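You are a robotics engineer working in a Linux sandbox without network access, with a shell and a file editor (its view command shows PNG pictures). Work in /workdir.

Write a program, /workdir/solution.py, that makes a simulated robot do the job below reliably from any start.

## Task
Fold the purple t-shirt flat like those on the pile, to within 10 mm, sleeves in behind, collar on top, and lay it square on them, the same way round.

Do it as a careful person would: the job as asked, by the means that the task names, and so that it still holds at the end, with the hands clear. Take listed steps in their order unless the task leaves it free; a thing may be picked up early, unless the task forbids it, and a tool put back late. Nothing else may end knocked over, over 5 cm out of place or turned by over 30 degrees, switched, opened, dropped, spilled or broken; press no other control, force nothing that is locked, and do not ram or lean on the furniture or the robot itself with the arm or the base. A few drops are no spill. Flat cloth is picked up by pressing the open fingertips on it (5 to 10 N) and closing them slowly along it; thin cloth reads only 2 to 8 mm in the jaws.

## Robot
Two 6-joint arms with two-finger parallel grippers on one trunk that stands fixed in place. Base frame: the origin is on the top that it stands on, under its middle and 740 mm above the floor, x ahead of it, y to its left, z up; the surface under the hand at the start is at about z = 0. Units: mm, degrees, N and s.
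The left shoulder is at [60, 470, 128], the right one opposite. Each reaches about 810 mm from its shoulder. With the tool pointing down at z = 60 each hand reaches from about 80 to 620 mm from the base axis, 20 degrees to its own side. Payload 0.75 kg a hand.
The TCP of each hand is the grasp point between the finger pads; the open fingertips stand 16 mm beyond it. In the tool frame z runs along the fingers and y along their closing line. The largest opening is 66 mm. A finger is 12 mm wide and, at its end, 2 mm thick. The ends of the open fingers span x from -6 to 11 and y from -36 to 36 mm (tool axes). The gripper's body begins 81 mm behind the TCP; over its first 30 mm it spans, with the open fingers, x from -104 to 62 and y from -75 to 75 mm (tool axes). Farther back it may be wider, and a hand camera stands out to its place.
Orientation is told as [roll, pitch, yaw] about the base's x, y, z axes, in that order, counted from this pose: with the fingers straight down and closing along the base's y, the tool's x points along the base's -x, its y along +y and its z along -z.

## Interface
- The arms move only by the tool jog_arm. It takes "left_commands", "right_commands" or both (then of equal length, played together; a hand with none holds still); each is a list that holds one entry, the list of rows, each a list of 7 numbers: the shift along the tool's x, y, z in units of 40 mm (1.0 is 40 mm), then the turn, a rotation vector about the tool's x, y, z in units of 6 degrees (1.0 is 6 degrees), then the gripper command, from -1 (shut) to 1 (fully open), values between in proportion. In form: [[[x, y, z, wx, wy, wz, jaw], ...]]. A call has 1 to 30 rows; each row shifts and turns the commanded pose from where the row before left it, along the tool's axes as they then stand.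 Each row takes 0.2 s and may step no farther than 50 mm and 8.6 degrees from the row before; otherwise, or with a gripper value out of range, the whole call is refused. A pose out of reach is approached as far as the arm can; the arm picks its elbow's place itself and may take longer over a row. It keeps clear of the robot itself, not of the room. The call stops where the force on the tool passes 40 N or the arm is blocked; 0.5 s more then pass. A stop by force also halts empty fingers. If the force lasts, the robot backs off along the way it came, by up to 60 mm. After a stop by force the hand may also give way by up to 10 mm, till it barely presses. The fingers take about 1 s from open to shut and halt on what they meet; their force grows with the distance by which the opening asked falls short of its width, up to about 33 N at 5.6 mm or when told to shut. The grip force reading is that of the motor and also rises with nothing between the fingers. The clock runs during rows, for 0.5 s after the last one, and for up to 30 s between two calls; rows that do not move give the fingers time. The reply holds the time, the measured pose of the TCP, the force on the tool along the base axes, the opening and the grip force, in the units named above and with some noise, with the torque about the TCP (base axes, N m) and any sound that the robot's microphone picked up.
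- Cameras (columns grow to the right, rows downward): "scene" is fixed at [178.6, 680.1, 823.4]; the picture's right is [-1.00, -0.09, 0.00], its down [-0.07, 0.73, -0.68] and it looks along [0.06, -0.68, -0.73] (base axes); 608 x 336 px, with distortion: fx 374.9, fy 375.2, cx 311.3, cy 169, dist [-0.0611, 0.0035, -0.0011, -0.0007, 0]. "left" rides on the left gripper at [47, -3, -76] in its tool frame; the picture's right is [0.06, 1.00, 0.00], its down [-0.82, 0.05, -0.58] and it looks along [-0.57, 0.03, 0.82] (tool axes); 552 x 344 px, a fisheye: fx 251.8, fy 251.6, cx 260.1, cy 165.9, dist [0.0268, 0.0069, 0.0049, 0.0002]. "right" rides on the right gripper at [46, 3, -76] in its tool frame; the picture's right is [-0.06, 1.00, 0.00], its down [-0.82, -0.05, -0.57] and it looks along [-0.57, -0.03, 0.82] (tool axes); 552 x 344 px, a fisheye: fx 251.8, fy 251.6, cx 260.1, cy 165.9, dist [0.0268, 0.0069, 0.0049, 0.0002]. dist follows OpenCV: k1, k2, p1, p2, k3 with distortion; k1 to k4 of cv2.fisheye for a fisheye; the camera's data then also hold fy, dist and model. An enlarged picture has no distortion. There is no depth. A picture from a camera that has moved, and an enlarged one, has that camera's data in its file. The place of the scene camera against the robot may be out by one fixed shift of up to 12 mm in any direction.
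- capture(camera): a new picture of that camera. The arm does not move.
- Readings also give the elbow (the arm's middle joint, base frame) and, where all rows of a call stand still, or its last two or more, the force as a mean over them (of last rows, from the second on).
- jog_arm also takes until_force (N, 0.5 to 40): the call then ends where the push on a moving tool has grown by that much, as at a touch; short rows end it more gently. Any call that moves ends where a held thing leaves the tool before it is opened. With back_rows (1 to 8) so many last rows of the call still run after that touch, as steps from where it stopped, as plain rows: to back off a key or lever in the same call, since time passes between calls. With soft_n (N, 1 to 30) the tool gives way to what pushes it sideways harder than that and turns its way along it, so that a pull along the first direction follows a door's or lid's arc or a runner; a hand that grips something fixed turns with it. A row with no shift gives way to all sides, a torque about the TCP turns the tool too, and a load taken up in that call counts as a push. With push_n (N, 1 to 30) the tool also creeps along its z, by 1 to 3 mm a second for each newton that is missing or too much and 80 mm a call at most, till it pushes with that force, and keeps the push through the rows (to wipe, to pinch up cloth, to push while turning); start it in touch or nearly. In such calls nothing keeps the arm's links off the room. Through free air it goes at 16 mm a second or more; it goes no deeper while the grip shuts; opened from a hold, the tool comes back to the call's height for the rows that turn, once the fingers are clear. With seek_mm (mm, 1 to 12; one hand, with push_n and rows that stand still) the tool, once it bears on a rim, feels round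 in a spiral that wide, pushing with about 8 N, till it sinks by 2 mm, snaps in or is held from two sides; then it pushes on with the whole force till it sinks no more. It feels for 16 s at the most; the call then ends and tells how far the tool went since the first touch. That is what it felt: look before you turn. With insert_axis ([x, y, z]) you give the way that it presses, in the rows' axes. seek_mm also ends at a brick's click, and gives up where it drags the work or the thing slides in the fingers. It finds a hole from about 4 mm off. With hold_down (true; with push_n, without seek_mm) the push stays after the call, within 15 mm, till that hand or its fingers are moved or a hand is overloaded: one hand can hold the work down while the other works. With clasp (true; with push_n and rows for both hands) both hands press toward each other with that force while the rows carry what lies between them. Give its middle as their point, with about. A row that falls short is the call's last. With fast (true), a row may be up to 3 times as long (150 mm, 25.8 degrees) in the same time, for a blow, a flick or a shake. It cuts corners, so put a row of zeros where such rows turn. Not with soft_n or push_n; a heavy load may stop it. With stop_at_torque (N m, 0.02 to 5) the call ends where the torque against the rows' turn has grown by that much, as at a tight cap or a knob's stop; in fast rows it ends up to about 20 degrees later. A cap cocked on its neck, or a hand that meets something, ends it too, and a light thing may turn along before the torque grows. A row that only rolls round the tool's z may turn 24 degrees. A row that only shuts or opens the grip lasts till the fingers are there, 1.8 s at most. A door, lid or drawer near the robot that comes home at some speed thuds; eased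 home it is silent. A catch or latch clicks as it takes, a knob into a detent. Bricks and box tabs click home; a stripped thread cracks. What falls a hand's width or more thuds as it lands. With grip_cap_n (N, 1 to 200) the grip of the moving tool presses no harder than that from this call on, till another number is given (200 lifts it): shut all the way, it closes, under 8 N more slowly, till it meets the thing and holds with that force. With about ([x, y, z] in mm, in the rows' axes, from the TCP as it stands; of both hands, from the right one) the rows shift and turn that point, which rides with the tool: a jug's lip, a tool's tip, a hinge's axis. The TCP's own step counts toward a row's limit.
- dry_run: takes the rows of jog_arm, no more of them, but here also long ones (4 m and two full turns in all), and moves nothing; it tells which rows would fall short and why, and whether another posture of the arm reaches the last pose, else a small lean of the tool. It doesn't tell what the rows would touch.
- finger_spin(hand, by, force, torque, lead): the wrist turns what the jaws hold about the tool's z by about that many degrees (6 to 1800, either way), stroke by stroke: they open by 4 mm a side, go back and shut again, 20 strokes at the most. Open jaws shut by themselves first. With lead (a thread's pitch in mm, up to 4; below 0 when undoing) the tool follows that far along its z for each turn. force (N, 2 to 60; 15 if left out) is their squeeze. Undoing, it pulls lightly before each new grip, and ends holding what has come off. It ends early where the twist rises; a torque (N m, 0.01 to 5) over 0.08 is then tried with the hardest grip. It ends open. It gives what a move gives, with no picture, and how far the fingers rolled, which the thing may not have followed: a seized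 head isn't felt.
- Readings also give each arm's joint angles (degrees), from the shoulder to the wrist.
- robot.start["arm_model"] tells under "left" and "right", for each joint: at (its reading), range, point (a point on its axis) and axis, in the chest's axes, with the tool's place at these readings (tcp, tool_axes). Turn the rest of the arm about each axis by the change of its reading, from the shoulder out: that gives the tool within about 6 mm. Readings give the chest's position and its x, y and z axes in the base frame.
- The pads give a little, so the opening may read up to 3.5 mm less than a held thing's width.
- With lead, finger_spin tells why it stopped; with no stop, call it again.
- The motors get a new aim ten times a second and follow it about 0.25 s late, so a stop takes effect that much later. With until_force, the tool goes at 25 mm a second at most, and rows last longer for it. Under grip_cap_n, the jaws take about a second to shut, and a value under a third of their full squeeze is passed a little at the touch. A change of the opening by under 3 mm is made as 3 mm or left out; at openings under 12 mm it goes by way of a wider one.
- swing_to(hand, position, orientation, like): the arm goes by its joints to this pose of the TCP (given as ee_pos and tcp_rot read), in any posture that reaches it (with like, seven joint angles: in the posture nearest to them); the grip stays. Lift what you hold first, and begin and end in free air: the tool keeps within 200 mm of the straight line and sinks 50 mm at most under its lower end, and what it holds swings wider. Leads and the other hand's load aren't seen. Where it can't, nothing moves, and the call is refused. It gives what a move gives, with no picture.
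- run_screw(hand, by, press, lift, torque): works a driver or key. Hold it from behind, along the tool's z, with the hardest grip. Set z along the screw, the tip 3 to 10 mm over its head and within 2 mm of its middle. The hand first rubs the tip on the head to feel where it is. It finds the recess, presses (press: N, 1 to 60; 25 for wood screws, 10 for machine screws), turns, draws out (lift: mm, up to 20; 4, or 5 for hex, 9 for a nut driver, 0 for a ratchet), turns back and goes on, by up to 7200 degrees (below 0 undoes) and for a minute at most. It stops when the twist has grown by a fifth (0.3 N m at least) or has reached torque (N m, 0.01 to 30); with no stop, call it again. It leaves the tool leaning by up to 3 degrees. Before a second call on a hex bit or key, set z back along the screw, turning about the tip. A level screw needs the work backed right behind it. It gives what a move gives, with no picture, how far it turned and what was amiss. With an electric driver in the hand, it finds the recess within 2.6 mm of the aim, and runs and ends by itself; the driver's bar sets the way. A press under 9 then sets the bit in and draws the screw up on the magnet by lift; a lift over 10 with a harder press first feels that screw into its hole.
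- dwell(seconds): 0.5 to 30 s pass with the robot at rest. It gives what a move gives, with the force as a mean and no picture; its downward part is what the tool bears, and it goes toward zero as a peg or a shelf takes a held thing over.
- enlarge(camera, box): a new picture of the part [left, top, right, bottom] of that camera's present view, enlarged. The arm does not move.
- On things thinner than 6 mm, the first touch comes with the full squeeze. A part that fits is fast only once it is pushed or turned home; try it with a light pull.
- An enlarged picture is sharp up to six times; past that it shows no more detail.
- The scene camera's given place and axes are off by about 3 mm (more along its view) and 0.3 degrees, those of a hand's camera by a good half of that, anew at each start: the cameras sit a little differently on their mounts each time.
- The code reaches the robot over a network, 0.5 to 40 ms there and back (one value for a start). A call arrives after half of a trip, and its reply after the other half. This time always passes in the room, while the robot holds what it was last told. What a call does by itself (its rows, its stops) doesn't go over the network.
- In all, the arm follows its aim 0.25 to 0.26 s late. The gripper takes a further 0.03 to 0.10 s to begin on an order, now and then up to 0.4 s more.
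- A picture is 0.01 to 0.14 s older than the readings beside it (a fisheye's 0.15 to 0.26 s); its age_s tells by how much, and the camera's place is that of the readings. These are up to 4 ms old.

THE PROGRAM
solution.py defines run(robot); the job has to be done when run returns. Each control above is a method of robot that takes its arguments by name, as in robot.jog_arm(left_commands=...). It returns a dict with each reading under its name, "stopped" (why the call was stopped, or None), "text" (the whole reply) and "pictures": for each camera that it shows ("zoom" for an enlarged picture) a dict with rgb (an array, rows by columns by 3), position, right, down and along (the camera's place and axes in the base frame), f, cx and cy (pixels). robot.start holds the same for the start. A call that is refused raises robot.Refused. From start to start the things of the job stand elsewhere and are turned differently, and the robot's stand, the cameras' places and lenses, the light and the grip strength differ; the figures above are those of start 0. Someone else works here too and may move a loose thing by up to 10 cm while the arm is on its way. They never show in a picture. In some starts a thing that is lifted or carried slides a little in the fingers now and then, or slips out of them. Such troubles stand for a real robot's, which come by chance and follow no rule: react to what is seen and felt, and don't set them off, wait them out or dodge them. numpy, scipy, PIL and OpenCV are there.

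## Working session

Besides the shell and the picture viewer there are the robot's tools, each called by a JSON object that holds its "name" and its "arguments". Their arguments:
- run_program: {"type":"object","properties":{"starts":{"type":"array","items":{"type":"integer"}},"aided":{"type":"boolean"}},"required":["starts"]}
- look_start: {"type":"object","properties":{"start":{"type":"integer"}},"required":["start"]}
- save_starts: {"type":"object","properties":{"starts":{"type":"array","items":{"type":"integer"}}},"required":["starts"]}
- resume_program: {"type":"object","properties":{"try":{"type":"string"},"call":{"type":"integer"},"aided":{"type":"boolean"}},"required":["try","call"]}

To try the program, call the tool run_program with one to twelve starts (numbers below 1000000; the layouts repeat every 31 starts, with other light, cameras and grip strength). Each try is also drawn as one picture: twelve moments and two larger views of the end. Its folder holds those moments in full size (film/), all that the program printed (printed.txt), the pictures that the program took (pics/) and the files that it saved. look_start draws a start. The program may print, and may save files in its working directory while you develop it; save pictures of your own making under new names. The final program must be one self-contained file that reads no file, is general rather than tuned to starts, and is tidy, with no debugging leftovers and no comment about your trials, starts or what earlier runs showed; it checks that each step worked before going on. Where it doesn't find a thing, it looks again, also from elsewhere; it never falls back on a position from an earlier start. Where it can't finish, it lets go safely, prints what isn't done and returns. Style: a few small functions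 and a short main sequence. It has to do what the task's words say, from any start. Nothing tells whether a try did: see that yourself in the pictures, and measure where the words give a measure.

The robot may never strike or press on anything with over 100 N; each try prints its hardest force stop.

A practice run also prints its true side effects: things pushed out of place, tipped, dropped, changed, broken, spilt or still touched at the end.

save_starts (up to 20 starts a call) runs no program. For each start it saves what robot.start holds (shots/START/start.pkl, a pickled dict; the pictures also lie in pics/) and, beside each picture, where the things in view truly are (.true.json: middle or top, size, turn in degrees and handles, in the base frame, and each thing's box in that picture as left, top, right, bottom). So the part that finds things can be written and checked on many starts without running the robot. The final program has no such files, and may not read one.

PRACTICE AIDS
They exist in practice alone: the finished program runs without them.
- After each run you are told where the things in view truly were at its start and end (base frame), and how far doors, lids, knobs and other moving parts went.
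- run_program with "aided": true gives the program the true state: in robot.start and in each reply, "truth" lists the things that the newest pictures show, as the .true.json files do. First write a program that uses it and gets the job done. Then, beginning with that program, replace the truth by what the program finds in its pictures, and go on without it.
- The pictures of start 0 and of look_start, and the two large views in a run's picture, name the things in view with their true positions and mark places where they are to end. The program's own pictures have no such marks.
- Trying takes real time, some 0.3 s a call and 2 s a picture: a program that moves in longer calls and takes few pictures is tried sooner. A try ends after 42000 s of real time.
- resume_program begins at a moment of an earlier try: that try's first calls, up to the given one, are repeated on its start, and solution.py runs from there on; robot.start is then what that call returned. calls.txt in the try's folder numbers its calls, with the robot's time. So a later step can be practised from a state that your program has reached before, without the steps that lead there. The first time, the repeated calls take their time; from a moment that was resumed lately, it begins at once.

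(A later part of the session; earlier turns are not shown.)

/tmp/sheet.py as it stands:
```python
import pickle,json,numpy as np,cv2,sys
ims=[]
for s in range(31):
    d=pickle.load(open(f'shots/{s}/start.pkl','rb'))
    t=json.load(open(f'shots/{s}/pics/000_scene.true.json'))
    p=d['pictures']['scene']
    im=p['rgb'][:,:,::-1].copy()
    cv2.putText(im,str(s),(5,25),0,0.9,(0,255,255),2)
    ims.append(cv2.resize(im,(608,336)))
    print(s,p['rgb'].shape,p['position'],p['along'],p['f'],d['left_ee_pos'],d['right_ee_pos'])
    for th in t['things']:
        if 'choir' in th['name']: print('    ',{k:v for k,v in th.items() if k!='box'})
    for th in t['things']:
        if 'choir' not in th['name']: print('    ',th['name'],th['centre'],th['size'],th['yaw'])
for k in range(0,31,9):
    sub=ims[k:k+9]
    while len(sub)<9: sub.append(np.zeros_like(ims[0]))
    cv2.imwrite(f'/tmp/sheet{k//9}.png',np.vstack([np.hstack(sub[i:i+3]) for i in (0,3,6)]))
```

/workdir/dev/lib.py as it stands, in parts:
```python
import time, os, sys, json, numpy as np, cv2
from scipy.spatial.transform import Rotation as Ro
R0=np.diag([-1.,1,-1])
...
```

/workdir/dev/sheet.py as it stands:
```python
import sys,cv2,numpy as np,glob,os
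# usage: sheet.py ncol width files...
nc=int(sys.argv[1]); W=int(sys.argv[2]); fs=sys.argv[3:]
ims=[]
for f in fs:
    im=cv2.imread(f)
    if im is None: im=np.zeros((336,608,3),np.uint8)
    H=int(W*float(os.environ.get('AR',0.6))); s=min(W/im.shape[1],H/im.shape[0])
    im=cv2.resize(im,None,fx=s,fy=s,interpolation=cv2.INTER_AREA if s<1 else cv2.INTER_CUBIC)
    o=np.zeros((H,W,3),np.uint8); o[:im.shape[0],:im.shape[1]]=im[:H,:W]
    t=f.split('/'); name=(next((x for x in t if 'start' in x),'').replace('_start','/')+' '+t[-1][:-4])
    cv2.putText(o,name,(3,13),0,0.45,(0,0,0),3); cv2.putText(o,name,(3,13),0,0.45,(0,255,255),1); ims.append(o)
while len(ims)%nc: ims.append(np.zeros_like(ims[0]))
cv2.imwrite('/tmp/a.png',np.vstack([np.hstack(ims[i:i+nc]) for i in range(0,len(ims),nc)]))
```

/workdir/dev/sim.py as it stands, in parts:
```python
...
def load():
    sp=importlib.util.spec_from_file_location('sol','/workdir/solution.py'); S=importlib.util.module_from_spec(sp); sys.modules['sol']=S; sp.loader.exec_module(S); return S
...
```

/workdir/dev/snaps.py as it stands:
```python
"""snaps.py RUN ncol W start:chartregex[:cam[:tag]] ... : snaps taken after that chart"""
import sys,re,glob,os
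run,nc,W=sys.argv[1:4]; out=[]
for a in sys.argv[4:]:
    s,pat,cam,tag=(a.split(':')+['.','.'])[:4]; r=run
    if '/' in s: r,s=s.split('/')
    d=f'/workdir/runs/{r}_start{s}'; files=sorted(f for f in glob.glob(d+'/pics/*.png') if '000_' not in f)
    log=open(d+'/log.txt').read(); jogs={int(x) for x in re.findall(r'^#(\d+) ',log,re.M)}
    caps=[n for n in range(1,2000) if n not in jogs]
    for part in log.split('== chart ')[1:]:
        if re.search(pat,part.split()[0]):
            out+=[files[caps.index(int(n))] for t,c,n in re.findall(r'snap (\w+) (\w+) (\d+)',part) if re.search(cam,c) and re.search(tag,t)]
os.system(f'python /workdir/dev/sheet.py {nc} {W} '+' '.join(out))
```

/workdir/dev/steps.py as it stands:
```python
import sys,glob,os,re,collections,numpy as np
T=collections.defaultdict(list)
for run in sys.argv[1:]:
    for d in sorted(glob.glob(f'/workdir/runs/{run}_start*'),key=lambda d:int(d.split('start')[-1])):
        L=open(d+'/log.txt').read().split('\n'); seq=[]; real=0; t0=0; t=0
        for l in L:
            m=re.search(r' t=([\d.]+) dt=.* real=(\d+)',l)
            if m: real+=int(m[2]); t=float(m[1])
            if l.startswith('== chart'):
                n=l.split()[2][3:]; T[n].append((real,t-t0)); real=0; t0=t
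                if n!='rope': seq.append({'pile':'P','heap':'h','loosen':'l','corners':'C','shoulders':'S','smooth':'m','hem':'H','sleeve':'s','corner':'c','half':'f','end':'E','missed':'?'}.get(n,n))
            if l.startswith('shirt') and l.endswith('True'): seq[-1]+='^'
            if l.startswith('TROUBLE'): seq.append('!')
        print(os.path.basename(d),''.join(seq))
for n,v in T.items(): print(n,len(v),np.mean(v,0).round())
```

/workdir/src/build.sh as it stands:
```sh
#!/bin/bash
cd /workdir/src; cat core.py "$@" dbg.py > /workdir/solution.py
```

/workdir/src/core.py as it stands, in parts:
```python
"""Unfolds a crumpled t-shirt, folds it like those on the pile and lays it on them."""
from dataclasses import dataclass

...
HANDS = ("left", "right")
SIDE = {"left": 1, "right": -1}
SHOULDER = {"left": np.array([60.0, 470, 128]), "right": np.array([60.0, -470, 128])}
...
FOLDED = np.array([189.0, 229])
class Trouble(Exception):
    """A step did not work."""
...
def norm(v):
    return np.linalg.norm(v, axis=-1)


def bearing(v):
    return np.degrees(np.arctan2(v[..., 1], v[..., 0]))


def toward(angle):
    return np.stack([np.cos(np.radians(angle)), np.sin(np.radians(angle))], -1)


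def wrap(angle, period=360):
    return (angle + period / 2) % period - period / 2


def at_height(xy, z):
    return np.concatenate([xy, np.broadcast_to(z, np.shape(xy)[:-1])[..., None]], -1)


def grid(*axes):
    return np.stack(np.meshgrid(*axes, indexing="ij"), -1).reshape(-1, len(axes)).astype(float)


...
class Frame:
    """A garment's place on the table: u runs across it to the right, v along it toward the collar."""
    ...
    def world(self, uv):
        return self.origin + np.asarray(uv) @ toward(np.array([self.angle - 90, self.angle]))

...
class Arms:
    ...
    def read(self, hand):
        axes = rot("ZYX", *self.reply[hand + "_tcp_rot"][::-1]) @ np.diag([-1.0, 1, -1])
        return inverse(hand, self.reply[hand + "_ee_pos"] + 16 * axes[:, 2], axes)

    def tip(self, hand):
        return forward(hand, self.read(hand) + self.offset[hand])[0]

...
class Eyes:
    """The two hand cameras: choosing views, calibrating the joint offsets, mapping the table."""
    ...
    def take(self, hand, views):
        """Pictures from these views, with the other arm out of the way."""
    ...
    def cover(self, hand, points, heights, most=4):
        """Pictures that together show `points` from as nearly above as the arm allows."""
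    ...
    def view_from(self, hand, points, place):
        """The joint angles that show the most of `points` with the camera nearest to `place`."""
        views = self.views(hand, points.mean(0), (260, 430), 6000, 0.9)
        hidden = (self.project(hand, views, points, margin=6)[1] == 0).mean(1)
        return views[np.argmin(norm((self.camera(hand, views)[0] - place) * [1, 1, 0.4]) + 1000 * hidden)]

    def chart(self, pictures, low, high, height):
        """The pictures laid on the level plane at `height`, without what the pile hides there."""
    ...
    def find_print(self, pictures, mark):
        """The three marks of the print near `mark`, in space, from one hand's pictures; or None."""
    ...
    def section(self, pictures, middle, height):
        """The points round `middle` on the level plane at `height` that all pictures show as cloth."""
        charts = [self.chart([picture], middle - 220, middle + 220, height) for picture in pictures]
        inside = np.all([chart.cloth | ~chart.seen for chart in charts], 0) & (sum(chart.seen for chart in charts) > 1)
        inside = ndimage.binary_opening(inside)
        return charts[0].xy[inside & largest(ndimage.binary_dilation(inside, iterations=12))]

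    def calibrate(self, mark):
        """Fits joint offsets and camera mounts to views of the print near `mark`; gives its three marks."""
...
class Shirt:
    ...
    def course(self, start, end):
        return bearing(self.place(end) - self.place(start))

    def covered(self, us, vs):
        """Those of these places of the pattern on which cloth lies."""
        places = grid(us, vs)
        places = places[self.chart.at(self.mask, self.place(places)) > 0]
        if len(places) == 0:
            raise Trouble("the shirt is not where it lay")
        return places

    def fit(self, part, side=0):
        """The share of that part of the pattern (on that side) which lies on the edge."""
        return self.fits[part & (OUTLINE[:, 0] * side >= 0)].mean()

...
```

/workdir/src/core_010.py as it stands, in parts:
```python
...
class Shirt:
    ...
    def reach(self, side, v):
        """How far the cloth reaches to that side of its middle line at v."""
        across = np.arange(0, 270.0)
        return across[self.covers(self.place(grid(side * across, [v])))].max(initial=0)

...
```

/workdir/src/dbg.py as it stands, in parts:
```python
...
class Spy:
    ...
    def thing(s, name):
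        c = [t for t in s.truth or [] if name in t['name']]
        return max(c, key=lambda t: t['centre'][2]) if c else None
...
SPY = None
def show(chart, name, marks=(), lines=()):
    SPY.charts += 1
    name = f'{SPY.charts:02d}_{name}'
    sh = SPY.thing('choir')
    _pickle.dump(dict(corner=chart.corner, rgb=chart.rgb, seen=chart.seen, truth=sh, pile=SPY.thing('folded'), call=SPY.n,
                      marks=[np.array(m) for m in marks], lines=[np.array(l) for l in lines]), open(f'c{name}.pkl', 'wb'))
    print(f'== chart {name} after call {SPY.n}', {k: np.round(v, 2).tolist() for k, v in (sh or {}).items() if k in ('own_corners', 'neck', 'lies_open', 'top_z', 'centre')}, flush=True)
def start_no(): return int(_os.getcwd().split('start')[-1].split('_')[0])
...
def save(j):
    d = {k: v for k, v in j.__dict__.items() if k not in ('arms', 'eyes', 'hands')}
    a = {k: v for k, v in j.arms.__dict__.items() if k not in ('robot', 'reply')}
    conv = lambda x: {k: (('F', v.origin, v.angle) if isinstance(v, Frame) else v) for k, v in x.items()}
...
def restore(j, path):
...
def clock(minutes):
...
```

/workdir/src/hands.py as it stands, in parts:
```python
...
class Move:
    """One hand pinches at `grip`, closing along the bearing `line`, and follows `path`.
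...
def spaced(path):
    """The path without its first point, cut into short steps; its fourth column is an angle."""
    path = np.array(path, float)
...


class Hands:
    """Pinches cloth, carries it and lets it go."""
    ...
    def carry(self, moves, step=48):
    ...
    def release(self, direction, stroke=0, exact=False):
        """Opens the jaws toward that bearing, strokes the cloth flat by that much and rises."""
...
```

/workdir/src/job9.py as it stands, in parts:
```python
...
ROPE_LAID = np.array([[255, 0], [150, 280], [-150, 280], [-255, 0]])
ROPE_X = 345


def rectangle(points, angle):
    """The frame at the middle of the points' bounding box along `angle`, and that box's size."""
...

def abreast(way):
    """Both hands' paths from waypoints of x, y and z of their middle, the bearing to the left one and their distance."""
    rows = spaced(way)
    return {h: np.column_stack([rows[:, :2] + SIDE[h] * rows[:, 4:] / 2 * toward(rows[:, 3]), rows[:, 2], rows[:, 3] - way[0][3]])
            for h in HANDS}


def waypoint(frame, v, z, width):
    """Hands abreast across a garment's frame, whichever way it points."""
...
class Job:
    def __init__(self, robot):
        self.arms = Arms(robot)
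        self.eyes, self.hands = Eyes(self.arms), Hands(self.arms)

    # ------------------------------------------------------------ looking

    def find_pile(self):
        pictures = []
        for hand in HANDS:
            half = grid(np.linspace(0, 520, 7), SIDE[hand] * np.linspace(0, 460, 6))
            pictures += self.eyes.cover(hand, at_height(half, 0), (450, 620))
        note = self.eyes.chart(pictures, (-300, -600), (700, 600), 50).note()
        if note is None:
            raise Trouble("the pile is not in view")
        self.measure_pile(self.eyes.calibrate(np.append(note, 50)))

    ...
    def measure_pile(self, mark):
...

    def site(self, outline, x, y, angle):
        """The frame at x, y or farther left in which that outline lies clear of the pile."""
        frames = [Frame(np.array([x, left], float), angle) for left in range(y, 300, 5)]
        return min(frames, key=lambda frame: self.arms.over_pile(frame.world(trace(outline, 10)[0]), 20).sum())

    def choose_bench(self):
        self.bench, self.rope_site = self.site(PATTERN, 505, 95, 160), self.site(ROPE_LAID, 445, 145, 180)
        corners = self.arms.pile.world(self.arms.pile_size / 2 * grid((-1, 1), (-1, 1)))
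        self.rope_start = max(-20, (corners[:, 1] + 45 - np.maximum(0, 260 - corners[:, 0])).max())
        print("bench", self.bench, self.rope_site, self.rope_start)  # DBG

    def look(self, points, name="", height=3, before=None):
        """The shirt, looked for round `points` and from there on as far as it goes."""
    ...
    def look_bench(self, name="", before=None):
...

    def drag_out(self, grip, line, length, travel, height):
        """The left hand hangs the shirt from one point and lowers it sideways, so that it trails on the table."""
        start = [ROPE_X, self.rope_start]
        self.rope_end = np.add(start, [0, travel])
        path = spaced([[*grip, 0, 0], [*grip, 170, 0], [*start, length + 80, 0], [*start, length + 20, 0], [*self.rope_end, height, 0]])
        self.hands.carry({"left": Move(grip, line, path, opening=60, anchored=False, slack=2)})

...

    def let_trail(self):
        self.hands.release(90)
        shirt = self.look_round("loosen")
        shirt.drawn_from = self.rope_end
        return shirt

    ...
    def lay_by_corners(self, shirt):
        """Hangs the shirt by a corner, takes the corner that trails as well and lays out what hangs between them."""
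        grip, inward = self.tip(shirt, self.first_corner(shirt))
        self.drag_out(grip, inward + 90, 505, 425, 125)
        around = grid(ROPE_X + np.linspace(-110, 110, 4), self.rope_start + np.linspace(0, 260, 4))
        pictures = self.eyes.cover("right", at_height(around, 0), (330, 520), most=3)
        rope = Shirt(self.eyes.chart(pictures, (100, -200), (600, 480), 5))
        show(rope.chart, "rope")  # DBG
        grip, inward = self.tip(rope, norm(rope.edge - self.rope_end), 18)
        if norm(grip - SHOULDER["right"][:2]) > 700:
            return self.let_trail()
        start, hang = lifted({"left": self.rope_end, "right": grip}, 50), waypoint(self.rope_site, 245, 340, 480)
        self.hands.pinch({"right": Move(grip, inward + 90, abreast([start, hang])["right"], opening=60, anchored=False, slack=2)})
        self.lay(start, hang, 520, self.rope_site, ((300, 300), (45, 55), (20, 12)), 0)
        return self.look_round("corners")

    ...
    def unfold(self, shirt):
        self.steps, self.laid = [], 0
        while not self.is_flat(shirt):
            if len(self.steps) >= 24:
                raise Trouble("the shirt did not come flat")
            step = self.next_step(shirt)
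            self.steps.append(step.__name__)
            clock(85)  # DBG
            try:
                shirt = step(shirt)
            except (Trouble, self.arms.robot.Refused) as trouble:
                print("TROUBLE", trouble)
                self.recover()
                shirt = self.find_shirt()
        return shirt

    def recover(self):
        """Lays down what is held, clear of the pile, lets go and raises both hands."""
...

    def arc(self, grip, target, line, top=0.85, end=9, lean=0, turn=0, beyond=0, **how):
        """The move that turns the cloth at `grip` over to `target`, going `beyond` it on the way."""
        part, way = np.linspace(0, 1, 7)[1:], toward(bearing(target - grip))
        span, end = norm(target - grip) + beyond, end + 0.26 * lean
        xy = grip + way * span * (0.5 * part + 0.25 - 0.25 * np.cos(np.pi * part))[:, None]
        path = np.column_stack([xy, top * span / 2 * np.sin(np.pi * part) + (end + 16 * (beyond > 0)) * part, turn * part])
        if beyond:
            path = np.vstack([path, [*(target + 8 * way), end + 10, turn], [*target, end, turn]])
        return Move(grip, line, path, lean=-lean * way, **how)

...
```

```bash
cd /workdir/src; python3 - <<'E'
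s=open('job9.py').read()
def cut(s,a,b,new):
    i=s.index(a); k=s.index(b,i) if b else len(s)
    return s[:i]+new+s[k:]
s=s.replace('''ROPE_X = 345
''','''ROPE_X = 345
PRINT = np.array([[0, -18], [-38, -75.5], [38, -73.5]])
PATIENCE = 36000
''')
s=s.replace('''def abreast(way):''','''def print_frame(marks):
    """The frame of a folded shirt whose print has these marks."""
    own, seen = ((points - points.mean(0)) @ [1, 1j] for points in (PRINT, marks[:, :2]))
    angle = 90 + np.angle(np.vdot(own, seen), deg=True)
    return Frame(Frame(marks[:, :2].mean(0), angle).world(-PRINT.mean(0)), angle)


def abreast(way):''')
s=s.replace('''        self.eyes, self.hands = Eyes(self.arms), Hands(self.arms)
''','''        self.eyes, self.hands = Eyes(self.arms), Hands(self.arms)
        self.began = time.time()

    def spent(self):
        """The share of the time for the job that is gone."""
        return (time.time() - self.began) / PATIENCE
''')
s=cut(s,"        self.measure_pile(self.eyes.calibrate","    def site(",'''        marks = self.eyes.calibrate(np.append(note, 50))
        self.arms.pile, self.arms.pile_top = print_frame(marks), marks[:, 2].mean() + 3
        print("pile", self.arms.pile, marks[:, 2], SPY.thing("folded"))  # DBG

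    def pile_pictures(self, leans):
        """Pictures of each edge of the pile's top, from above it and, with a lean, from across the pile."""
        pile, height, views = self.arms.pile, self.arms.pile_top + 10, []
        hand = "right" if pile.origin[1] < 0 else "left"
        for out, along in (([0, 115], [95, 0]), ([95, 0], [0, 115]), ([0, -115], [95, 0]), ([-95, 0], [0, 115])):
            for lean in leans:
                points = pile.world(grid([0.2 - lean, 0.2, 1, 1.3], [-1.1, -0.5, 0, 0.5, 1.1]) @ [out, along])
                place = pile.world(np.multiply(out, 1 - 3 * lean))
                views.append(self.eyes.view_from(hand, at_height(points, height), np.append(place, height + 300)))
        pictures = self.eyes.take(hand, views)
        _pickle.dump([(p.hand, p.joints, p.rgb) for p in pictures], open(f"p{SPY.charts + 1:02d}.pkl", "wb"))  # DBG
        return pictures

    def find_pile_again(self):
        """Takes the pile's present place from its print, looking more widely if that is not where it was."""
        arms = self.arms
        for _ in range(3):
            marks = self.eyes.find_print(self.pile_pictures([1]), np.append(arms.pile.world(PRINT[0]), arms.pile_top - 3))
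            if marks is not None:
                arms.pile = print_frame(marks)
                print("pile", self.arms.pile, marks[:, 2], SPY.thing("folded"))  # DBG
                return
            around = at_height(arms.pile.world(grid(*[np.linspace(-170, 170, 5)] * 2)), arms.pile_top)
            pictures = self.eyes.cover("right", around, (380, 550))
            note = self.eyes.chart(pictures, arms.pile.origin - 200, arms.pile.origin + 200, arms.pile_top).note()
            if note is not None:
                arms.pile = Frame(Frame(note, arms.pile.angle).world(-PRINT[0]), arms.pile.angle)
        raise Trouble("the print on the pile is not in view")

''')
s=s.replace("self.arms.pile_size / 2 * grid","FOLDED / 2 * grid")
s=cut(s,"    def drag_out(","    def let_trail",'''    def drag_out(self, hand, grip, line, length, travel, height, level=0):
        """One hand hangs the shirt from one point and lowers it sideways, so that it trails on the table."""
        start = [ROPE_X, self.rope_start]
        self.rope_end = np.add(start, [0, travel])
        lift = [*self.arms.pile.origin, 400] if level else [*grip, 170]
        way = [[*grip, level], lift, [*start, length + 80], [*start, length + 20], [*self.rope_end, max(height, length + 20 - travel)],
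               [*self.rope_end, height]]
        self.hands.carry({hand: Move(grip, line, spaced(at_height(np.array(way), 0)), 44 if level else 60, False, 2, level=level)})

    def loosen(self, shirt):
        """Draws the heap out, so that a corner trails behind."""
        self.drag_out("left", *self.tip(shirt, shirt.edge @ toward(70 + 50 * self.steps.count("loosen")), 35), 400, 510, 25)
        return self.let_trail()

''')
s=s.replace("self.drag_out(grip, inward + 90, 505, 425, 125)",'self.drag_out("left", grip, inward + 90, 505, 425, 125)')
s=s.replace('''            if len(self.steps) >= 24:
''','''            if len(self.steps) >= 24 or self.spent() > 1.06:
''').replace("            clock(85)  # DBG\n","            clock(V['minutes'])  # DBG\n")
s=cut(s,"    def arc(",None,'''    def arc(self, grip, target, line, top, end, **how):
        """The move that turns the cloth at `grip` over to `target`, rising by `top` of a half circle."""
        part, way, span = np.linspace(0, 1, 7)[1:], toward(bearing(target - grip)), norm(target - grip)
        xy = grip + way * span * (0.5 * part + 0.25 - 0.25 * np.cos(np.pi * part))[:, None]
        return Move(grip, line, at_height(at_height(xy, top * span / 2 * np.sin(np.pi * part) + end * part), 0), lean=-28 * way, **how)

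    def flip(self, moves, stroke):
        self.hands.carry(moves)
        self.hands.release(bearing(moves["left"].path[-1, :2] - moves["left"].grip), stroke, exact=True)

    def seen_again(self, shirt, name):
        shirt = self.look_bench(name, shirt)
        print("profile", [shirt.reach(side, (20, 80, 150, 215, 280, 340, 385)).astype(int).tolist() for side in (-1, 1)])  # DBG
        return shirt

    def fold_sleeve(self, shirt, side):
        mirror = V["mirror"]
        if side > 0:
            mirror += np.clip(mirror - 9 - shirt.reach(-1, range(230, 390, 10)).mean(), -7, 5)
        u = shirt.reach(side, [295])[0] - 26
        grip, target = shirt.place([side * u, 295]), shirt.place([side * (2 * mirror - u), V["sv"]])
        self.flip({"left": self.arc(grip, target, shirt.course([0, 295], [side * 100, 295]), 0.8, 19, opening=40)}, 5)
        return self.seen_again(shirt, "sleeve")

    def fold_corner(self, shirt, side):
        across, along = shirt.course([0, 20], [side * 100, 20]), shirt.course([0, 0], [0, 100])
        grip = self.tip(shirt, shirt.edge @ (toward(across) - 0.8 * toward(along)), 30)[0]
        target = shirt.place([side * (2 * V["corner"] - 136), 20])
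        self.flip({"left": self.arc(grip, target, across, 1, 21 + 4 * side, opening=46)}, 6)
        return self.seen_again(shirt, "corner")

    def fold_half(self, shirt):
        left, right = shirt.covered(np.arange(-130, 131), [25])[[-1, 0], 0]
        middle = (shirt.reach(1, range(320, 390, 10)) - shirt.reach(-1, range(320, 390, 10))).mean() / 2
        neck = shirt.covered([0], np.arange(300, 470))[-1, 1]
        half, moves = max(34, (left - right) / 2 - 20), {}
        for hand in HANDS:
            u = (left + right) / 2 + SIDE[hand] * half
            hem = shirt.covered([u], np.arange(-30, 100))[0, 1]
            grip, target = shirt.place([[u, hem + 30], [middle + SIDE[hand] * 1.08 * half, neck - hem - 30 + V["hem"]]])
            moves[hand] = self.arc(grip, target, shirt.course([0, 100], [0, 0]), 0.85, 29, opening=44, slack=0.5, level=2)
        print("half", left, right, middle, neck, hem)  # DBG
        self.flip(moves, 8)
        return self.look(shirt.place(grid([-130, 0, 130], [170, 320, 470])), "half", 12, shirt)

    def transfer(self, shirt):
        """Both hands take the folded shirt by its fold and lay it on the pile, which turns it face up."""
        frame, size = rectangle(shirt.points, shirt.course([0, 215], [0, 425]))
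        local = frame.local(shirt.points)
        low, high = np.percentile(local[local[:, 1] < 45 - size[1] / 2, 0], [1, 99])
        frame, width = Frame(frame.world([(low + high) / 2, 0]), frame.angle), high - low - V["margin"]
        fold = np.mean([local[abs(local[:, 0] - (low + high + side * width) / 2) < 8, 1].min() for side in (-1, 1)]) + 30 + V["deep"]
        print("package", frame, size, low, high)  # DBG
        pile, top = self.arms.pile, self.arms.pile_top
        way = np.array([(139, 228), (132, 201), (84, 171), (19, 125), (-34, 72), (-64, 36), (-79, 19)])
        way = way + V["deep"] * np.array([(0, -1), (0, -1), (0.3, -1), (0.6, -0.7), (0.9, -0.4), (1, 0), (1, 0)])
        starts = grid([-width / 2], range(60, 140))
        far = starts[norm(at_height(pile.world(starts), top + 215) - SHOULDER["left"]) < 803, 1].max(initial=60)
        paths = abreast([waypoint(frame, fold, 0, width), waypoint(frame, -35, 148, width), waypoint(frame, 0, top + way[0, 1], width)]
                        + [waypoint(pile, min(v, far), top + z, width + 6) for v, z in way])
        self.hands.carry({h: Move(frame.world([SIDE[h] * width / 2, fold]), frame.angle + 180, paths[h], opening=48 + V["deep"], slack=0.5,
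                                  level=5, lean=30 * toward(pile.angle)) for h in HANDS}, V["step"])
        self.hands.release(pile.angle + 180, 12, exact=True)

    def retry(self, step, shirt, *what):
        for _ in range(3):
            try:
                return step(shirt, *what)
            except Missed as trouble:
                print("TROUBLE", trouble)
                self.recover()
                shirt = self.look_bench("missed", shirt)
        raise Trouble("the cloth could not be pinched")

    def fold(self, shirt):
        for side in (-1, 1):
            for step in (self.fold_sleeve, self.fold_corner):
                shirt = self.retry(step, shirt, side)
            if shirt.reach(side, range(40, 390, 10)).max() > 125:
                raise Trouble("a side did not stay folded")
        shirt = self.retry(self.fold_half, shirt)
        self.find_pile_again()
        save(self)  # DBG
        self.retry(self.transfer, shirt)

    # ------------------------------------------------------------ checking

    def inspect(self):
        """The errors of the shirt on the pile by name, each as a share of what is allowed."""
        pile, top = self.arms.pile, self.arms.pile_top
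        pictures = self.pile_pictures([0, 1])
        foot, body = (pile.local(self.eyes.section(pictures, pile.origin, top + z)) for z in (2, 13))
        marks = self.eyes.find_print(pictures, np.append(pile.origin, top + 22))
        show(self.eyes.chart(pictures, pile.origin - 220, pile.origin + 220, top + 14), "end", lines=[pile.world(FOLDED / 2 * [[1, 1], [1, -1], [-1, -1], [-1, 1]])])  # DBG
        save(self)  # DBG
        if marks is None or len(body) < 3000 or marks[:, 2].mean() < top + 6:
            print("JUDGE no print", len(body))  # DBG
            return {"front": np.inf}
        chest, ways = print_frame(marks), np.array([[-1, 1, 0], [0, 0, -1]])
        foot_edges, body_edges = (foot @ ways).max(0), (body @ ways).max(0)
        left, right, near = np.where(foot_edges > FOLDED @ abs(ways) / 2 + 2, foot_edges, body_edges + 2)
        collar, far = pile.local(chest.world([0, 101]))
        fill = ConvexHull(body).volume / np.prod(np.ptp(body, axis=0))
        print("JUDGE foot", foot_edges, "body", body_edges, "far %.0f collar %.0f turn %.1f fill %.3f" % (far, collar, wrap(chest.angle - pile.angle), fill), "z", marks[:, 2] - top)  # DBG
        return {"width": abs(left + right - FOLDED[0]) / 7, "length": abs(near + far - FOLDED[1]) / 8,
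                "place": max(abs(left - right), abs(near - far)) / 18, "squareness": (1 - fill) / 0.11,
                "height": (marks[:, 2].mean() - top) / 35, "collar": abs(collar + (left - right) / 2) / 20,
                "turn": abs(wrap(chest.angle - pile.angle)) / 8}

    def take_back(self, place):
        """The right hand takes the shirt off the pile by that place and draws it out on the table."""
        pile = self.arms.pile
        self.drag_out("right", pile.world(place), pile.angle, 480, 230 - self.rope_start, 60, self.arms.pile_top + 2)
        return self.let_trail()

    def find_shirt(self):
        """The shirt on the table; it is fetched from the pile if the table shows too little of it."""
        for place in ([68, 68], [45, 55], [0, 0], [-50, 40], [50, -60], [-50, -60], [0, 70]):
            for step, what in ((self.look_round, "heap"), (self.take_back, place)):
                try:
                    shirt = step(what)
                    if shirt.area > 18000:
                        return shirt
                except (Trouble, self.arms.robot.Refused) as trouble:
                    print("TROUBLE", trouble)
                    self.recover()
        raise Trouble("the shirt was not found")


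def shear(shirt):
    return wrap(shirt.course([0, 0], [0, 425]) - shirt.course([-100, 220], [100, 220]) - 90)


V = dict(minutes=600, mirror=84, sv=278, corner=64, hem=-2, margin=50, deep=0, step=48)
''')
open('job10.py','w').write(s)
c=open('core.py').read()
c=c.replace('from dataclasses import dataclass','import time\nfrom dataclasses import dataclass')
c=c.replace('''    def fit(self, part, side=0):''','''    def reach(self, side, vs):
        """How far the cloth reaches out to that side at these places along the pattern."""
        return np.array([side * self.covered(side * np.arange(270), [v])[-1, 0] for v in vs])

    def fit(self, part, side=0):''')
open('core.py','w').write(c)
E
cat > x7.py <<'E'


def job(robot):
    n = start_no()
    robot.start = dict(robot.start, pictures=_pickle.load(open(f"/workdir/shots/{n}/start.pkl", "rb"))["pictures"])
    j = Job(robot); restore(j, "/workdir/runs/018_start12/s266.state")
    V.update(minutes=22)
    shirt = j.unfold(j.take_back([68, 68]))
    j.fold(shirt)
    print("ERRORS", {k: round(float(v), 2) for k, v in j.inspect().items()})
E
cat > b1.py <<'E'


def job(robot):
    j = Job(robot)
    j.find_pile()
    j.choose_bench()
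    j.fold(j.unfold(j.find_shirt()))
    print("ERRORS", {k: round(float(v), 2) for k, v in j.inspect().items()})
    j.find_shirt()
E
./build.sh hands.py job10.py b1.py; cd ../dev; FLAT=1 timeout 500 python3 sim.py 12 | tail -3; grep -v "^#\|snap" /tmp/m_start12/log.txt | cut -c1-220 | tail -42
```

```text
{'left': array([0., 0., 0., 0., 0., 0.]), 'right': array([0., 0., 0., 0., 0., 0.])}
pile Frame(origin=array([ 257.5, -259.4]), angle=np.float64(22.24630580693612)) [61.7 61.9 62. ] {'name': 'folded purple t-shirt', 'centre': [257.0, -259.0, 52.0], 'size': [189.0, 229.0, 21.0], 'yaw': -67.0, 'tilt': 0, '
package Frame(origin=array([204.7, 213.2]), angle=np.float64(160.78134477650602)) [183.6 223.7] -89.22077997045061 89.92732517765772
touch 120 {'left': (array([303., 247.]), 341, array([ 159., -227.,   84.,   41.]), array([ -76.,   44.,   64.,  -48.,   24., -152.])), 'right': (array([260., 126.]), 341, array([ 210., -352.,   84.,   41.]), array([  -5.
lag {'left': array([-0.1, -0. ,  0. ]), 'right': array([-0., -0., -0.])}
== chart 07_end after call 145 {'centre': [107.0, 166.0, 30.0], 'top_z': 78.0, 'own_corners': [[80.0, 190.0, 2.0], [111.0, 240.0, 2.0], [79.0, 213.0, 23.0], [139.0, 153.0, 1.0]], 'lies_open': 0.21, 'neck': [163.0, 211.0,
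JUDGE no print 7614
ERRORS {'front': inf}
TROUBLE the shirt is not in view
touch 52 {'right': (array([ 346., -297.]), 22, array([345., 230.,  60.,   0.]), array([ 66.,  56.,  47.,  21.,  20., -62.]))}
lag {'right': array([-0. ,  0.1,  0. ])}
Traceback (most recent call last):
  File "/workdir/solution.py", line 1214, in run
    try: job(SPY)
         ~~~^^^^^
  File "/workdir/solution.py", line 1174, in job
    j.find_shirt()
    ~~~~~~~~~~~~^^
  File "/workdir/solution.py", line 1152, in find_shirt
    shirt = step(what)
  File "/workdir/solution.py", line 1145, in take_back
    return self.let_trail()
           ~~~~~~~~~~~~~~^^
  File "/workdir/solution.py", line 867, in let_trail
    self.hands.release(90)
    ~~~~~~~~~~~~~~~~~~^^^^
  File "/workdir/solution.py", line 710, in release
    self.rise(hands)
    ~~~~~~~~~^^^^^^^
  File "/workdir/solution.py", line 715, in rise
    self.arms.play()
    ~~~~~~~~~~~~~~^^
  File "/workdir/solution.py", line 193, in play
    self.reply = self.robot.jog_arm(**{hand + "_commands": [self.rows(hand, states)] for hand in moving})
                 ~~~~~~~~~~~~~~~~~~^^^^^^^^^^^^^^^^^^^^^^^^^^^^^^^^^^^^^^^^^^^^^^^^^^^^^^^^^^^^^^^^^^^^^^
  File "/workdir/solution.py", line 1188, in call
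    t = _time.time(); r = getattr(s.robot, name)(**k); s.n += 1
                          ~~~~~~~~~~~~~~~~~~~~~~^^^^^
  File "/workdir/dev/sim.py", line 39, in jog_arm
    if 'take_back' in L: raise TimeoutError('done')
                         ^^^^^^^^^^^^^^^^^^^^^^^^^^
TimeoutError: done
END Sat Jan  2 22:43:08 2027
```

```bash
cd /workdir/src; ./build.sh hands.py job10.py x7.py
```

```text
(no output)
```

{"name": "resume_program", "arguments": {"try": "018_start12", "call": 266, "aided": true}}

```text
start 12: the program ran to its end; ended at 921 s after 228 calls; force stops 0; side effects: none; picture: runs/025_start12/film.png
truly, at the start (base frame, mm): purple choir t-shirt middle [107.0, 166.0, 30.0], its own corners (two of the hem, then the upper outer ends) [[80.0, 190.0, 2.0], [111.0, 240.0, 2.0], [79.0, 213.0, 23.0], [139.0, 153.0, 1.0]], the middle of its top edge [163.0, 211.0, 3.0], 21% lying open; music book middle [557.0, -403.0, 24.0], turned -1.0 degrees; music book middle [558.0, -403.0, 8.0], turned -1.0 degrees; folded purple t-shirt middle [257.0, -259.0, 52.0], turned -67.0 degrees; folded purple t-shirt middle [256.0, -263.0, 31.0], turned -66.0 degrees; folded purple t-shirt middle [264.0, -264.0, 10.0], turned -69.0 degrees; stock box middle [630.0, 500.0, 28.0], turned -95.0 degrees
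truly, at the end (base frame, mm): purple choir t-shirt middle [253.0, -278.0, 77.0], its own corners (two of the hem, then the upper outer ends) [[339.0, -203.0, 64.0], [369.0, -304.0, 71.0], [270.0, -224.0, 87.0], [292.0, -322.0, 79.0]], the middle of its top edge [371.0, -276.0, 64.0], 27% lying open; folded purple t-shirt middle [257.0, -259.0, 52.0], turned -67.0 degrees; folded purple t-shirt middle [256.0, -263.0, 31.0], turned -66.0 degrees; folded purple t-shirt middle [264.0, -264.0, 10.0], turned -69.0 degrees; music book middle [557.0, -403.0, 24.0], turned -1.0 degrees; music book middle [558.0, -403.0, 8.0], turned -1.0 degrees; stock box middle [630.0, 500.0, 28.0], turned -95.0 degrees
```

```bash
cd /workdir/dev; python3 steps.py 025; grep -E "^(profile|half|package|pile|JUDGE|ERRORS|TROUBLE|shirt|END|Sat|Sun)" ../runs/025_start12/log.txt | cut -c1-190; NOL=1 PILE=1 python3 charts.py 025 0.42 6 "60,620,-160,520" 12
```

```text
025_start12 lClC^CSmscscfE
loosen 2 [137. 262.]
rope 3 [116.  28.]
corners 3 [159.  32.]
shoulders 1 [124.  35.]
smooth 1 [31. 19.]
sleeve 2 [44. 20.]
corner 2 [45. 19.]
half 1 [66. 19.]
end 1 [179.  65.]
Sat Jan  2 22:43:40 2027
shirt 2 [85.4 10.5] angle 29 shear 10 area 38980.0 neck 0.60 sh 1.00 0.00 hem 0.00 sides 0.14 0.00 all 0.20 sleeves 0.26 0.00 False
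shirt 2 [635.3 336.6] angle -131 shear 6 area 36124.0 neck 0.80 sh 0.33 1.00 hem 0.00 sides 0.00 0.00 all 0.21 sleeves 0.00 0.41 False
shirt 2 [236.3 488.2] angle -73 shear -3 area 61568.0 neck 0.63 sh 1.00 0.00 hem 0.25 sides 0.78 0.00 all 0.28 sleeves 0.00 0.00 False
shirt 3 [520.1 285. ] angle -140 shear 2 area 97836.0 neck 1.00 sh 1.00 1.00 hem 0.11 sides 0.00 1.00 all 0.66 sleeves 0.91 0.94 True
shirt 2 [513.6  11.6] angle 138 shear 7 area 88780.0 neck 0.90 sh 0.92 1.00 hem 0.06 sides 1.00 0.00 all 0.44 sleeves 0.09 0.53 False
shirt 3 [490.6  84.5] angle 160 shear -2 area 132900.0 neck 0.97 sh 1.00 1.00 hem 0.94 sides 1.00 1.00 all 0.90 sleeves 0.74 0.76 False
shirt 2 [486.7  83.3] angle 159 shear -3 area 138716.0 neck 0.93 sh 1.00 1.00 hem 0.98 sides 1.00 1.00 all 0.96 sleeves 0.97 0.91 False
shirt 2 [486.7  83.3] angle 159 shear -3 area 107704.0 neck 0.80 sh 0.00 1.00 hem 0.79 sides 0.14 1.00 all 0.60 sleeves 0.00 1.00 False
profile [[104, 137, 95, 87, 84, 81, 80], [156, 155, 155, 157, 223, 219, 144]]
shirt 2 [486.7  83.3] angle 159 shear -3 area 100812.0 neck 0.83 sh 0.00 1.00 hem 0.64 sides 0.00 1.00 all 0.55 sleeves 0.00 0.97 False
profile [[56, 68, 75, 83, 84, 83, 83], [159, 155, 157, 158, 223, 223, 144]]
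shirt 2 [486.7  83.3] angle 159 shear -3 area 72028.0 neck 0.90 sh 0.00 0.00 hem 0.55 sides 0.00 0.06 all 0.21 sleeves 0.00 0.00 False
profile [[56, 71, 77, 87, 86, 81, 80], [139, 120, 103, 91, 86, 77, 75]]
shirt 2 [486.7  83.3] angle 159 shear -3 area 60784.0 neck 0.90 sh 0.00 0.00 hem 0.32 sides 0.00 0.00 all 0.16 sleeves 0.00 0.00 False
profile [[58, 71, 77, 85, 86, 83, 80], [65, 63, 68, 71, 82, 79, 77]]
half 65.0 -60.0 -1.1428571428571428 418.0 -9.0
shirt 1 [486.7  83.3] angle 159 shear -3 area 32240.0 neck 0.87 sh 0.00 0.00 hem 0.00 sides 0.00 0.00 all 0.09 sleeves 0.00 0.00 False
pile Frame(origin=array([ 257.4, -255.1]), angle=np.float64(22.50265520203365)) [53.5 59.1 57.9] {'name': 'folded purple t-shirt', 'centre': [257.0, -259.0, 52.0], 'size': [189.0, 229.0, 21.
package Frame(origin=array([187.1, 212.2]), angle=np.float64(160.4201642299776)) [171.2 206.3] -80.78233197901527 85.08808409364687
JUDGE foot [ 85.1 123.1 116.8] body [ 81.6 115.7 115.7] far 102 collar 69 turn -21.1 fill 0.869 z [29.2 33.9 25.6]
ERRORS {'width': 2.52, 'length': 1.22, 'place': 2.2, 'squareness': 1.19, 'height': 0.84, 'collar': 2.45, 'turn': 2.63}
END Sat Jan  2 23:12:52 2027
```

View /tmp/a.png

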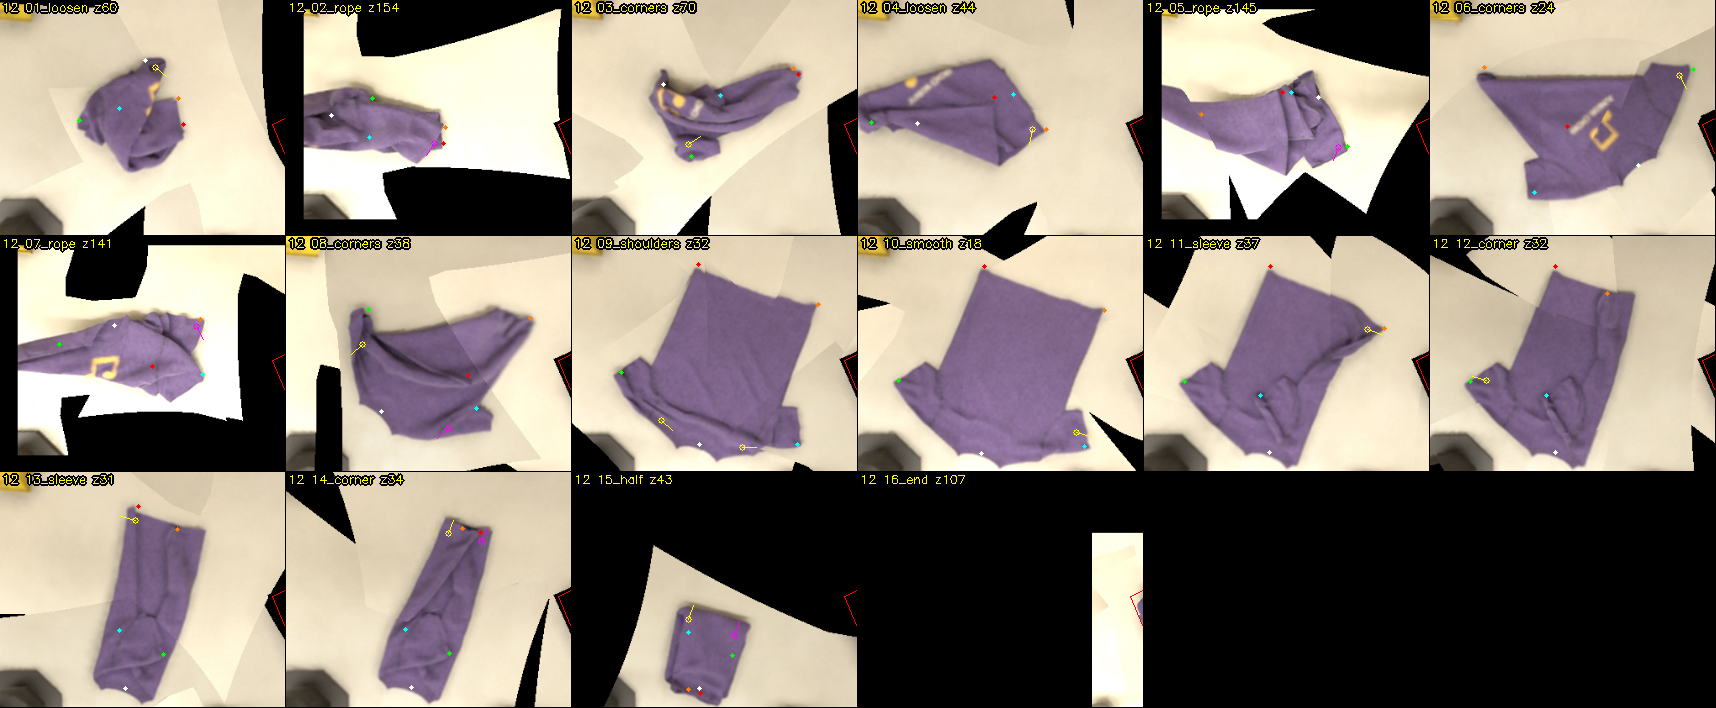

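```bash
cd /workdir/runs; for d in 025_start12 023_start12 018_start20 018_start1 018_start2; do echo "## $d"; awk '/^package/{p=1} /take<pile_pictures/{p=0} p' $d/log.txt | grep -v snap | cut -c1-330 | tail -9; done; cd ../dev; python3 hull.py 025 025/12 | sed 's/cams.*neck/neck/'; python3 snaps.py 2>&1 | head -3; ls ../runs/025_start12/pics | tail -22 | tr '\n' ' '
```

```text
## 025_start12
package Frame(origin=array([187.1, 212.2]), angle=np.float64(160.4201642299776)) [171.2 206.3] -80.78233197901527 85.08808409364687
touch 128 {'left': (array([271., 244.]), 340, array([ 161., -229.,   81.,   42.]), array([ -76.,   45.,   63.,  -48.,   25., -153.])), 'right': (array([232., 135.]), 340, array([ 208., -342.,   81.,   42.]), array([  -1.,  -32.,  155.,   44.,   67., -136.]))}
#204 touch<pinch<carry<transfer t=883.1 dt=5.2 real=4 | l p=[299, 228, 58] F=[1, 0, 2] gap=48.3 | r p=[257, 121, 52] F=[1, 0, 2] gap=49.3
#205 touch<pinch<carry<transfer t=884.5 dt=1.4 real=10 | l p=[302, 226, 25] F=[-1, 0, 8] gap=48.6 | r p=[256, 124, 27] F=[0, 1, 2] gap=49.3
lag {'left': array([ 0.8, -2.7,  2.3]), 'right': array([0.1, 0.4, 3.5])}
#206 pinch<carry<transfer<retry t=886.6 dt=2.1 real=33 | l p=[291, 232, 24] F=[4, -3, 12] gap=4.2 | r p=[248, 131, 24] F=[1, -5, 11] gap=8.4
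#209 carry<transfer<retry t=893.2 dt=6.6 real=72 | l p=[157, -221, 90] F=[0, 3, 2] gap=3.1 | r p=[200, -345, 98] F=[2, 3, 2] gap=7.3
#212 rise<release<transfer<retry t=895.6 dt=2.4 real=34 | l p=[128, -238, 194] F=[1, -6, -1] gap=30.4 | r p=[179, -365, 219] F=[0, 0, -3] gap=29.7
## 023_start12
package Frame(origin=array([222.2, 198. ]), angle=np.float64(164.1426343807752)) [172.2 213. ] -69.87199528118693 81.02798211322941
touch 160 {'left': (array([297., 211.]), 344, array([ 170., -256.,   78.,   39.]), array([ -76.,   52.,   50.,  -40.,   29., -163.])), 'right': (array([279., 147.]), 344, array([ 199., -322.,   78.,   39.]), array([   5.,  -19.,  148.,   43.,   72., -130.]))}
#67 touch<pinch<carry<transfer t=414.5 dt=5.7 real=5 | l p=[328, 202, 60] F=[0, 0, 2] gap=46.9 | r p=[305, 133, 50] F=[0, 1, 2] gap=47.6
#68 touch<pinch<carry<transfer t=415.9 dt=1.4 real=13 | l p=[328, 202, 21] F=[0, 0, 7] gap=46.9 | r p=[304, 137, 27] F=[1, 0, 4] gap=47.6
lag {'left': array([ 1.5, -1.5,  1.8]), 'right': array([3.5, 0.5, 5.3])}
#69 pinch<carry<transfer<retry t=418.0 dt=2.1 real=35 | l p=[311, 206, 16] F=[5, -2, 11] gap=2.8 | r p=[294, 143, 25] F=[3, 2, 8] gap=8.8
#72 carry<transfer<retry t=424.2 dt=6.2 real=56 | l p=[166, -251, 88] F=[-1, 6, 1] gap=2.4 | r p=[198, -329, 99] F=[3, 3, 2] gap=7.0
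#75 rise<release<transfer<retry t=426.7 dt=2.5 real=25 | l p=[136, -263, 183] F=[0, -1, -2] gap=30.4 | r p=[168, -342, 214] F=[-1, 0, -2] gap=29.7
## 018_start20
#316 rise<release<transfer<retry t=554.5 dt=2.4 real=40 | l p=[76, -89, 202] F=[0, 0, -2] gap=30.2 | r p=[100, -269, 204] F=[-1, 0, -2] gap=29.8
package Frame(origin=array([207.3, 190.8]), angle=np.float64(159.87104068027776)) [192.5 210.8] -94.87357542750033 95.42609724692687
touch 100 {'left': (array([299., 232.]), 340, array([ 100., -100.,   78.,   31.]), array([ -78.,   27.,   85.,  -32.,   43., -160.])), 'right': (array([251., 100.]), 340, array([ 127., -244.,   78.,   31.]), array([ 85., -41., 159., -25.,  31.,   2.]))}
#555 touch<pinch<carry<transfer t=1007.5 dt=5.6 real=5 | l p=[328, 222, 63] F=[1, 0, 2] gap=47.2 | r p=[281, 74, 43] F=[0, 2, 2] gap=49.5
#556 touch<pinch<carry<transfer t=1008.8 dt=1.3 real=12 | l p=[325, 222, 29] F=[2, 1, 6] gap=47.2 | r p=[281, 76, 24] F=[1, 1, 8] gap=49.5
lag {'left': array([3. , 1.5, 2.1]), 'right': array([3.2, 3.1, 9.4])}
#557 pinch<carry<transfer<retry t=1010.9 dt=2.1 real=33 | l p=[309, 226, 27] F=[5, -3, 12] gap=2.2 | r p=[269, 82, 23] F=[1, -2, 12] gap=7.0
#560 carry<transfer<retry t=1016.2 dt=5.3 real=52 | l p=[112, -94, 97] F=[1, -1, 3] gap=2.0 | r p=[135, -260, 88] F=[1, 0, 5] gap=6.5
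#563 rise<release<transfer<retry t=1018.6 dt=2.4 real=22 | l p=[79, -97, 201] F=[0, -1, -2] gap=30.0 | r p=[101, -267, 199] F=[1, 1, -2] gap=30.2
## 018_start1
package Frame(origin=array([199.3, 202.9]), angle=np.float64(160.6952775236506)) [181.1 205.7] -90.59807995001425 87.77607276404417
touch 116 {'left': (array([287., 240.]), 341, array([ 181., -212.,   78.,   16.]), array([ -77.,   47.,   52.,  -12.,   42., -158.])), 'right': (array([244., 119.]), 341, array([ 173., -346.,   78.,   16.]), array([  4., -26., 151.,  34.,  74., -98.]))}
#514 touch<pinch<carry<transfer t=905.7 dt=6.1 real=3 | l p=[319, 235, 60] F=[0, -1, 1] gap=47.1 | r p=[268, 105, 72] F=[0, 1, 2] gap=48.1
#515 touch<pinch<carry<transfer t=907.0 dt=1.3 real=11 | l p=[313, 236, 24] F=[0, 0, 4] gap=47.1 | r p=[267, 109, 29] F=[1, -2, 4] gap=48.1
lag {'left': array([0.6, 0.6, 1.7]), 'right': array([1.6, 2.9, 1. ])}
#516 pinch<carry<transfer<retry t=909.1 dt=2.1 real=41 | l p=[298, 238, 22] F=[6, -2, 13] gap=6.0 | r p=[255, 120, 27] F=[2, -2, 10] gap=7.0
#519 carry<transfer<retry t=915.7 dt=6.6 real=96 | l p=[227, -208, 136] F=[-2, 8, -2] gap=4.9 | r p=[211, -355, 155] F=[2, 1, 2] gap=6.5
#520 carry<transfer<retry t=917.2 dt=1.5 real=30 | l p=[196, -204, 86] F=[4, -10, 6] gap=4.9 | r p=[177, -351, 93] F=[0, 2, 2] gap=6.5
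#523 rise<release<transfer<retry t=919.7 dt=2.5 real=40 | l p=[140, -204, 188] F=[1, 0, -2] gap=29.4 | r p=[153, -360, 212] F=[0, 0, -2] gap=30.2
## 018_start2
package Frame(origin=array([221.6, 240.9]), angle=np.float64(153.25405626811164)) [194.2 209.6] -96.1512909862112 96.123052440151
touch 87 {'left': (array([317., 273.]), 333, array([204., -50.,  75.,  28.]), array([ -74.,   34.,   67.,   -2.,   72., -164.])), 'right': (array([253., 145.]), 333, array([ 206., -198.,   75.,   28.]), array([ 61., -23., 149.,   5.,  18., -35.]))}
#319 touch<pinch<carry<transfer t=605.5 dt=5.9 real=8 | l p=[343, 263, 58] F=[1, 0, 1] gap=49.7 | r p=[263, 131, 55] F=[0, 1, 2] gap=48.0
#320 touch<pinch<carry<transfer t=606.7 dt=1.2 real=18 | l p=[344, 261, 25] F=[0, 0, 5] gap=49.7 | r p=[266, 134, 28] F=[0, 2, 2] gap=48.0
lag {'left': array([ 1. , -1.2,  2.1]), 'right': array([2.3, 0.5, 2.6])}
#321 pinch<carry<transfer<retry t=608.8 dt=2.1 real=43 | l p=[331, 267, 23] F=[6, -4, 12] gap=6.2 | r p=[257, 143, 25] F=[-1, -7, 10] gap=8.1
#324 carry<transfer<retry t=614.8 dt=6.0 real=108 | l p=[210, -52, 91] F=[3, -2, 7] gap=4.0 | r p=[203, -200, 92] F=[1, 2, 3] gap=7.7
#327 rise<release<transfer<retry t=617.2 dt=2.4 real=41 | l p=[167, -53, 195] F=[-1, 0, -3] gap=29.7 | r p=[176, -209, 209] F=[-1, -1, -3] gap=29.7
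12 16 neck [63. 97.] 2.0
   dz -30 u [-91. 127.] v [-118.  111.] size [219. 230.] fill 0.61
   dz 0 u [-86. 123.] v [-116.  114.] size [210. 231.] fill 0.67
   dz 7 u [-84. 122.] v [-116.  108.] size [207. 225.] fill 0.67
   dz 13 u [-82. 116.] v [-116.  102.] size [198. 219.] fill 0.68
   dz 22 u [-79. 104.] v [-115.   94.] size [184. 209.] fill 0.67
   dz 32 u [-71.  92.] v [-110.   85.] size [164. 196.] fill 0.64
Traceback (most recent call last):
  File "/workdir/dev/snaps.py", line 3, in <module>
    run,nc,W=sys.argv[1:4]; out=[]
521_right.json 521_right.png 523_left.json 523_left.png 524_right.json 524_right.png 528_right.json 528_right.png 530_right.json 530_right.png 532_right.json 532_right.png 534_right.json 534_right.png 536_right.json 536_right.png 538_right.json 538_right.png 540_right.json 540_right.png 542_right.json 542_right.png 
```

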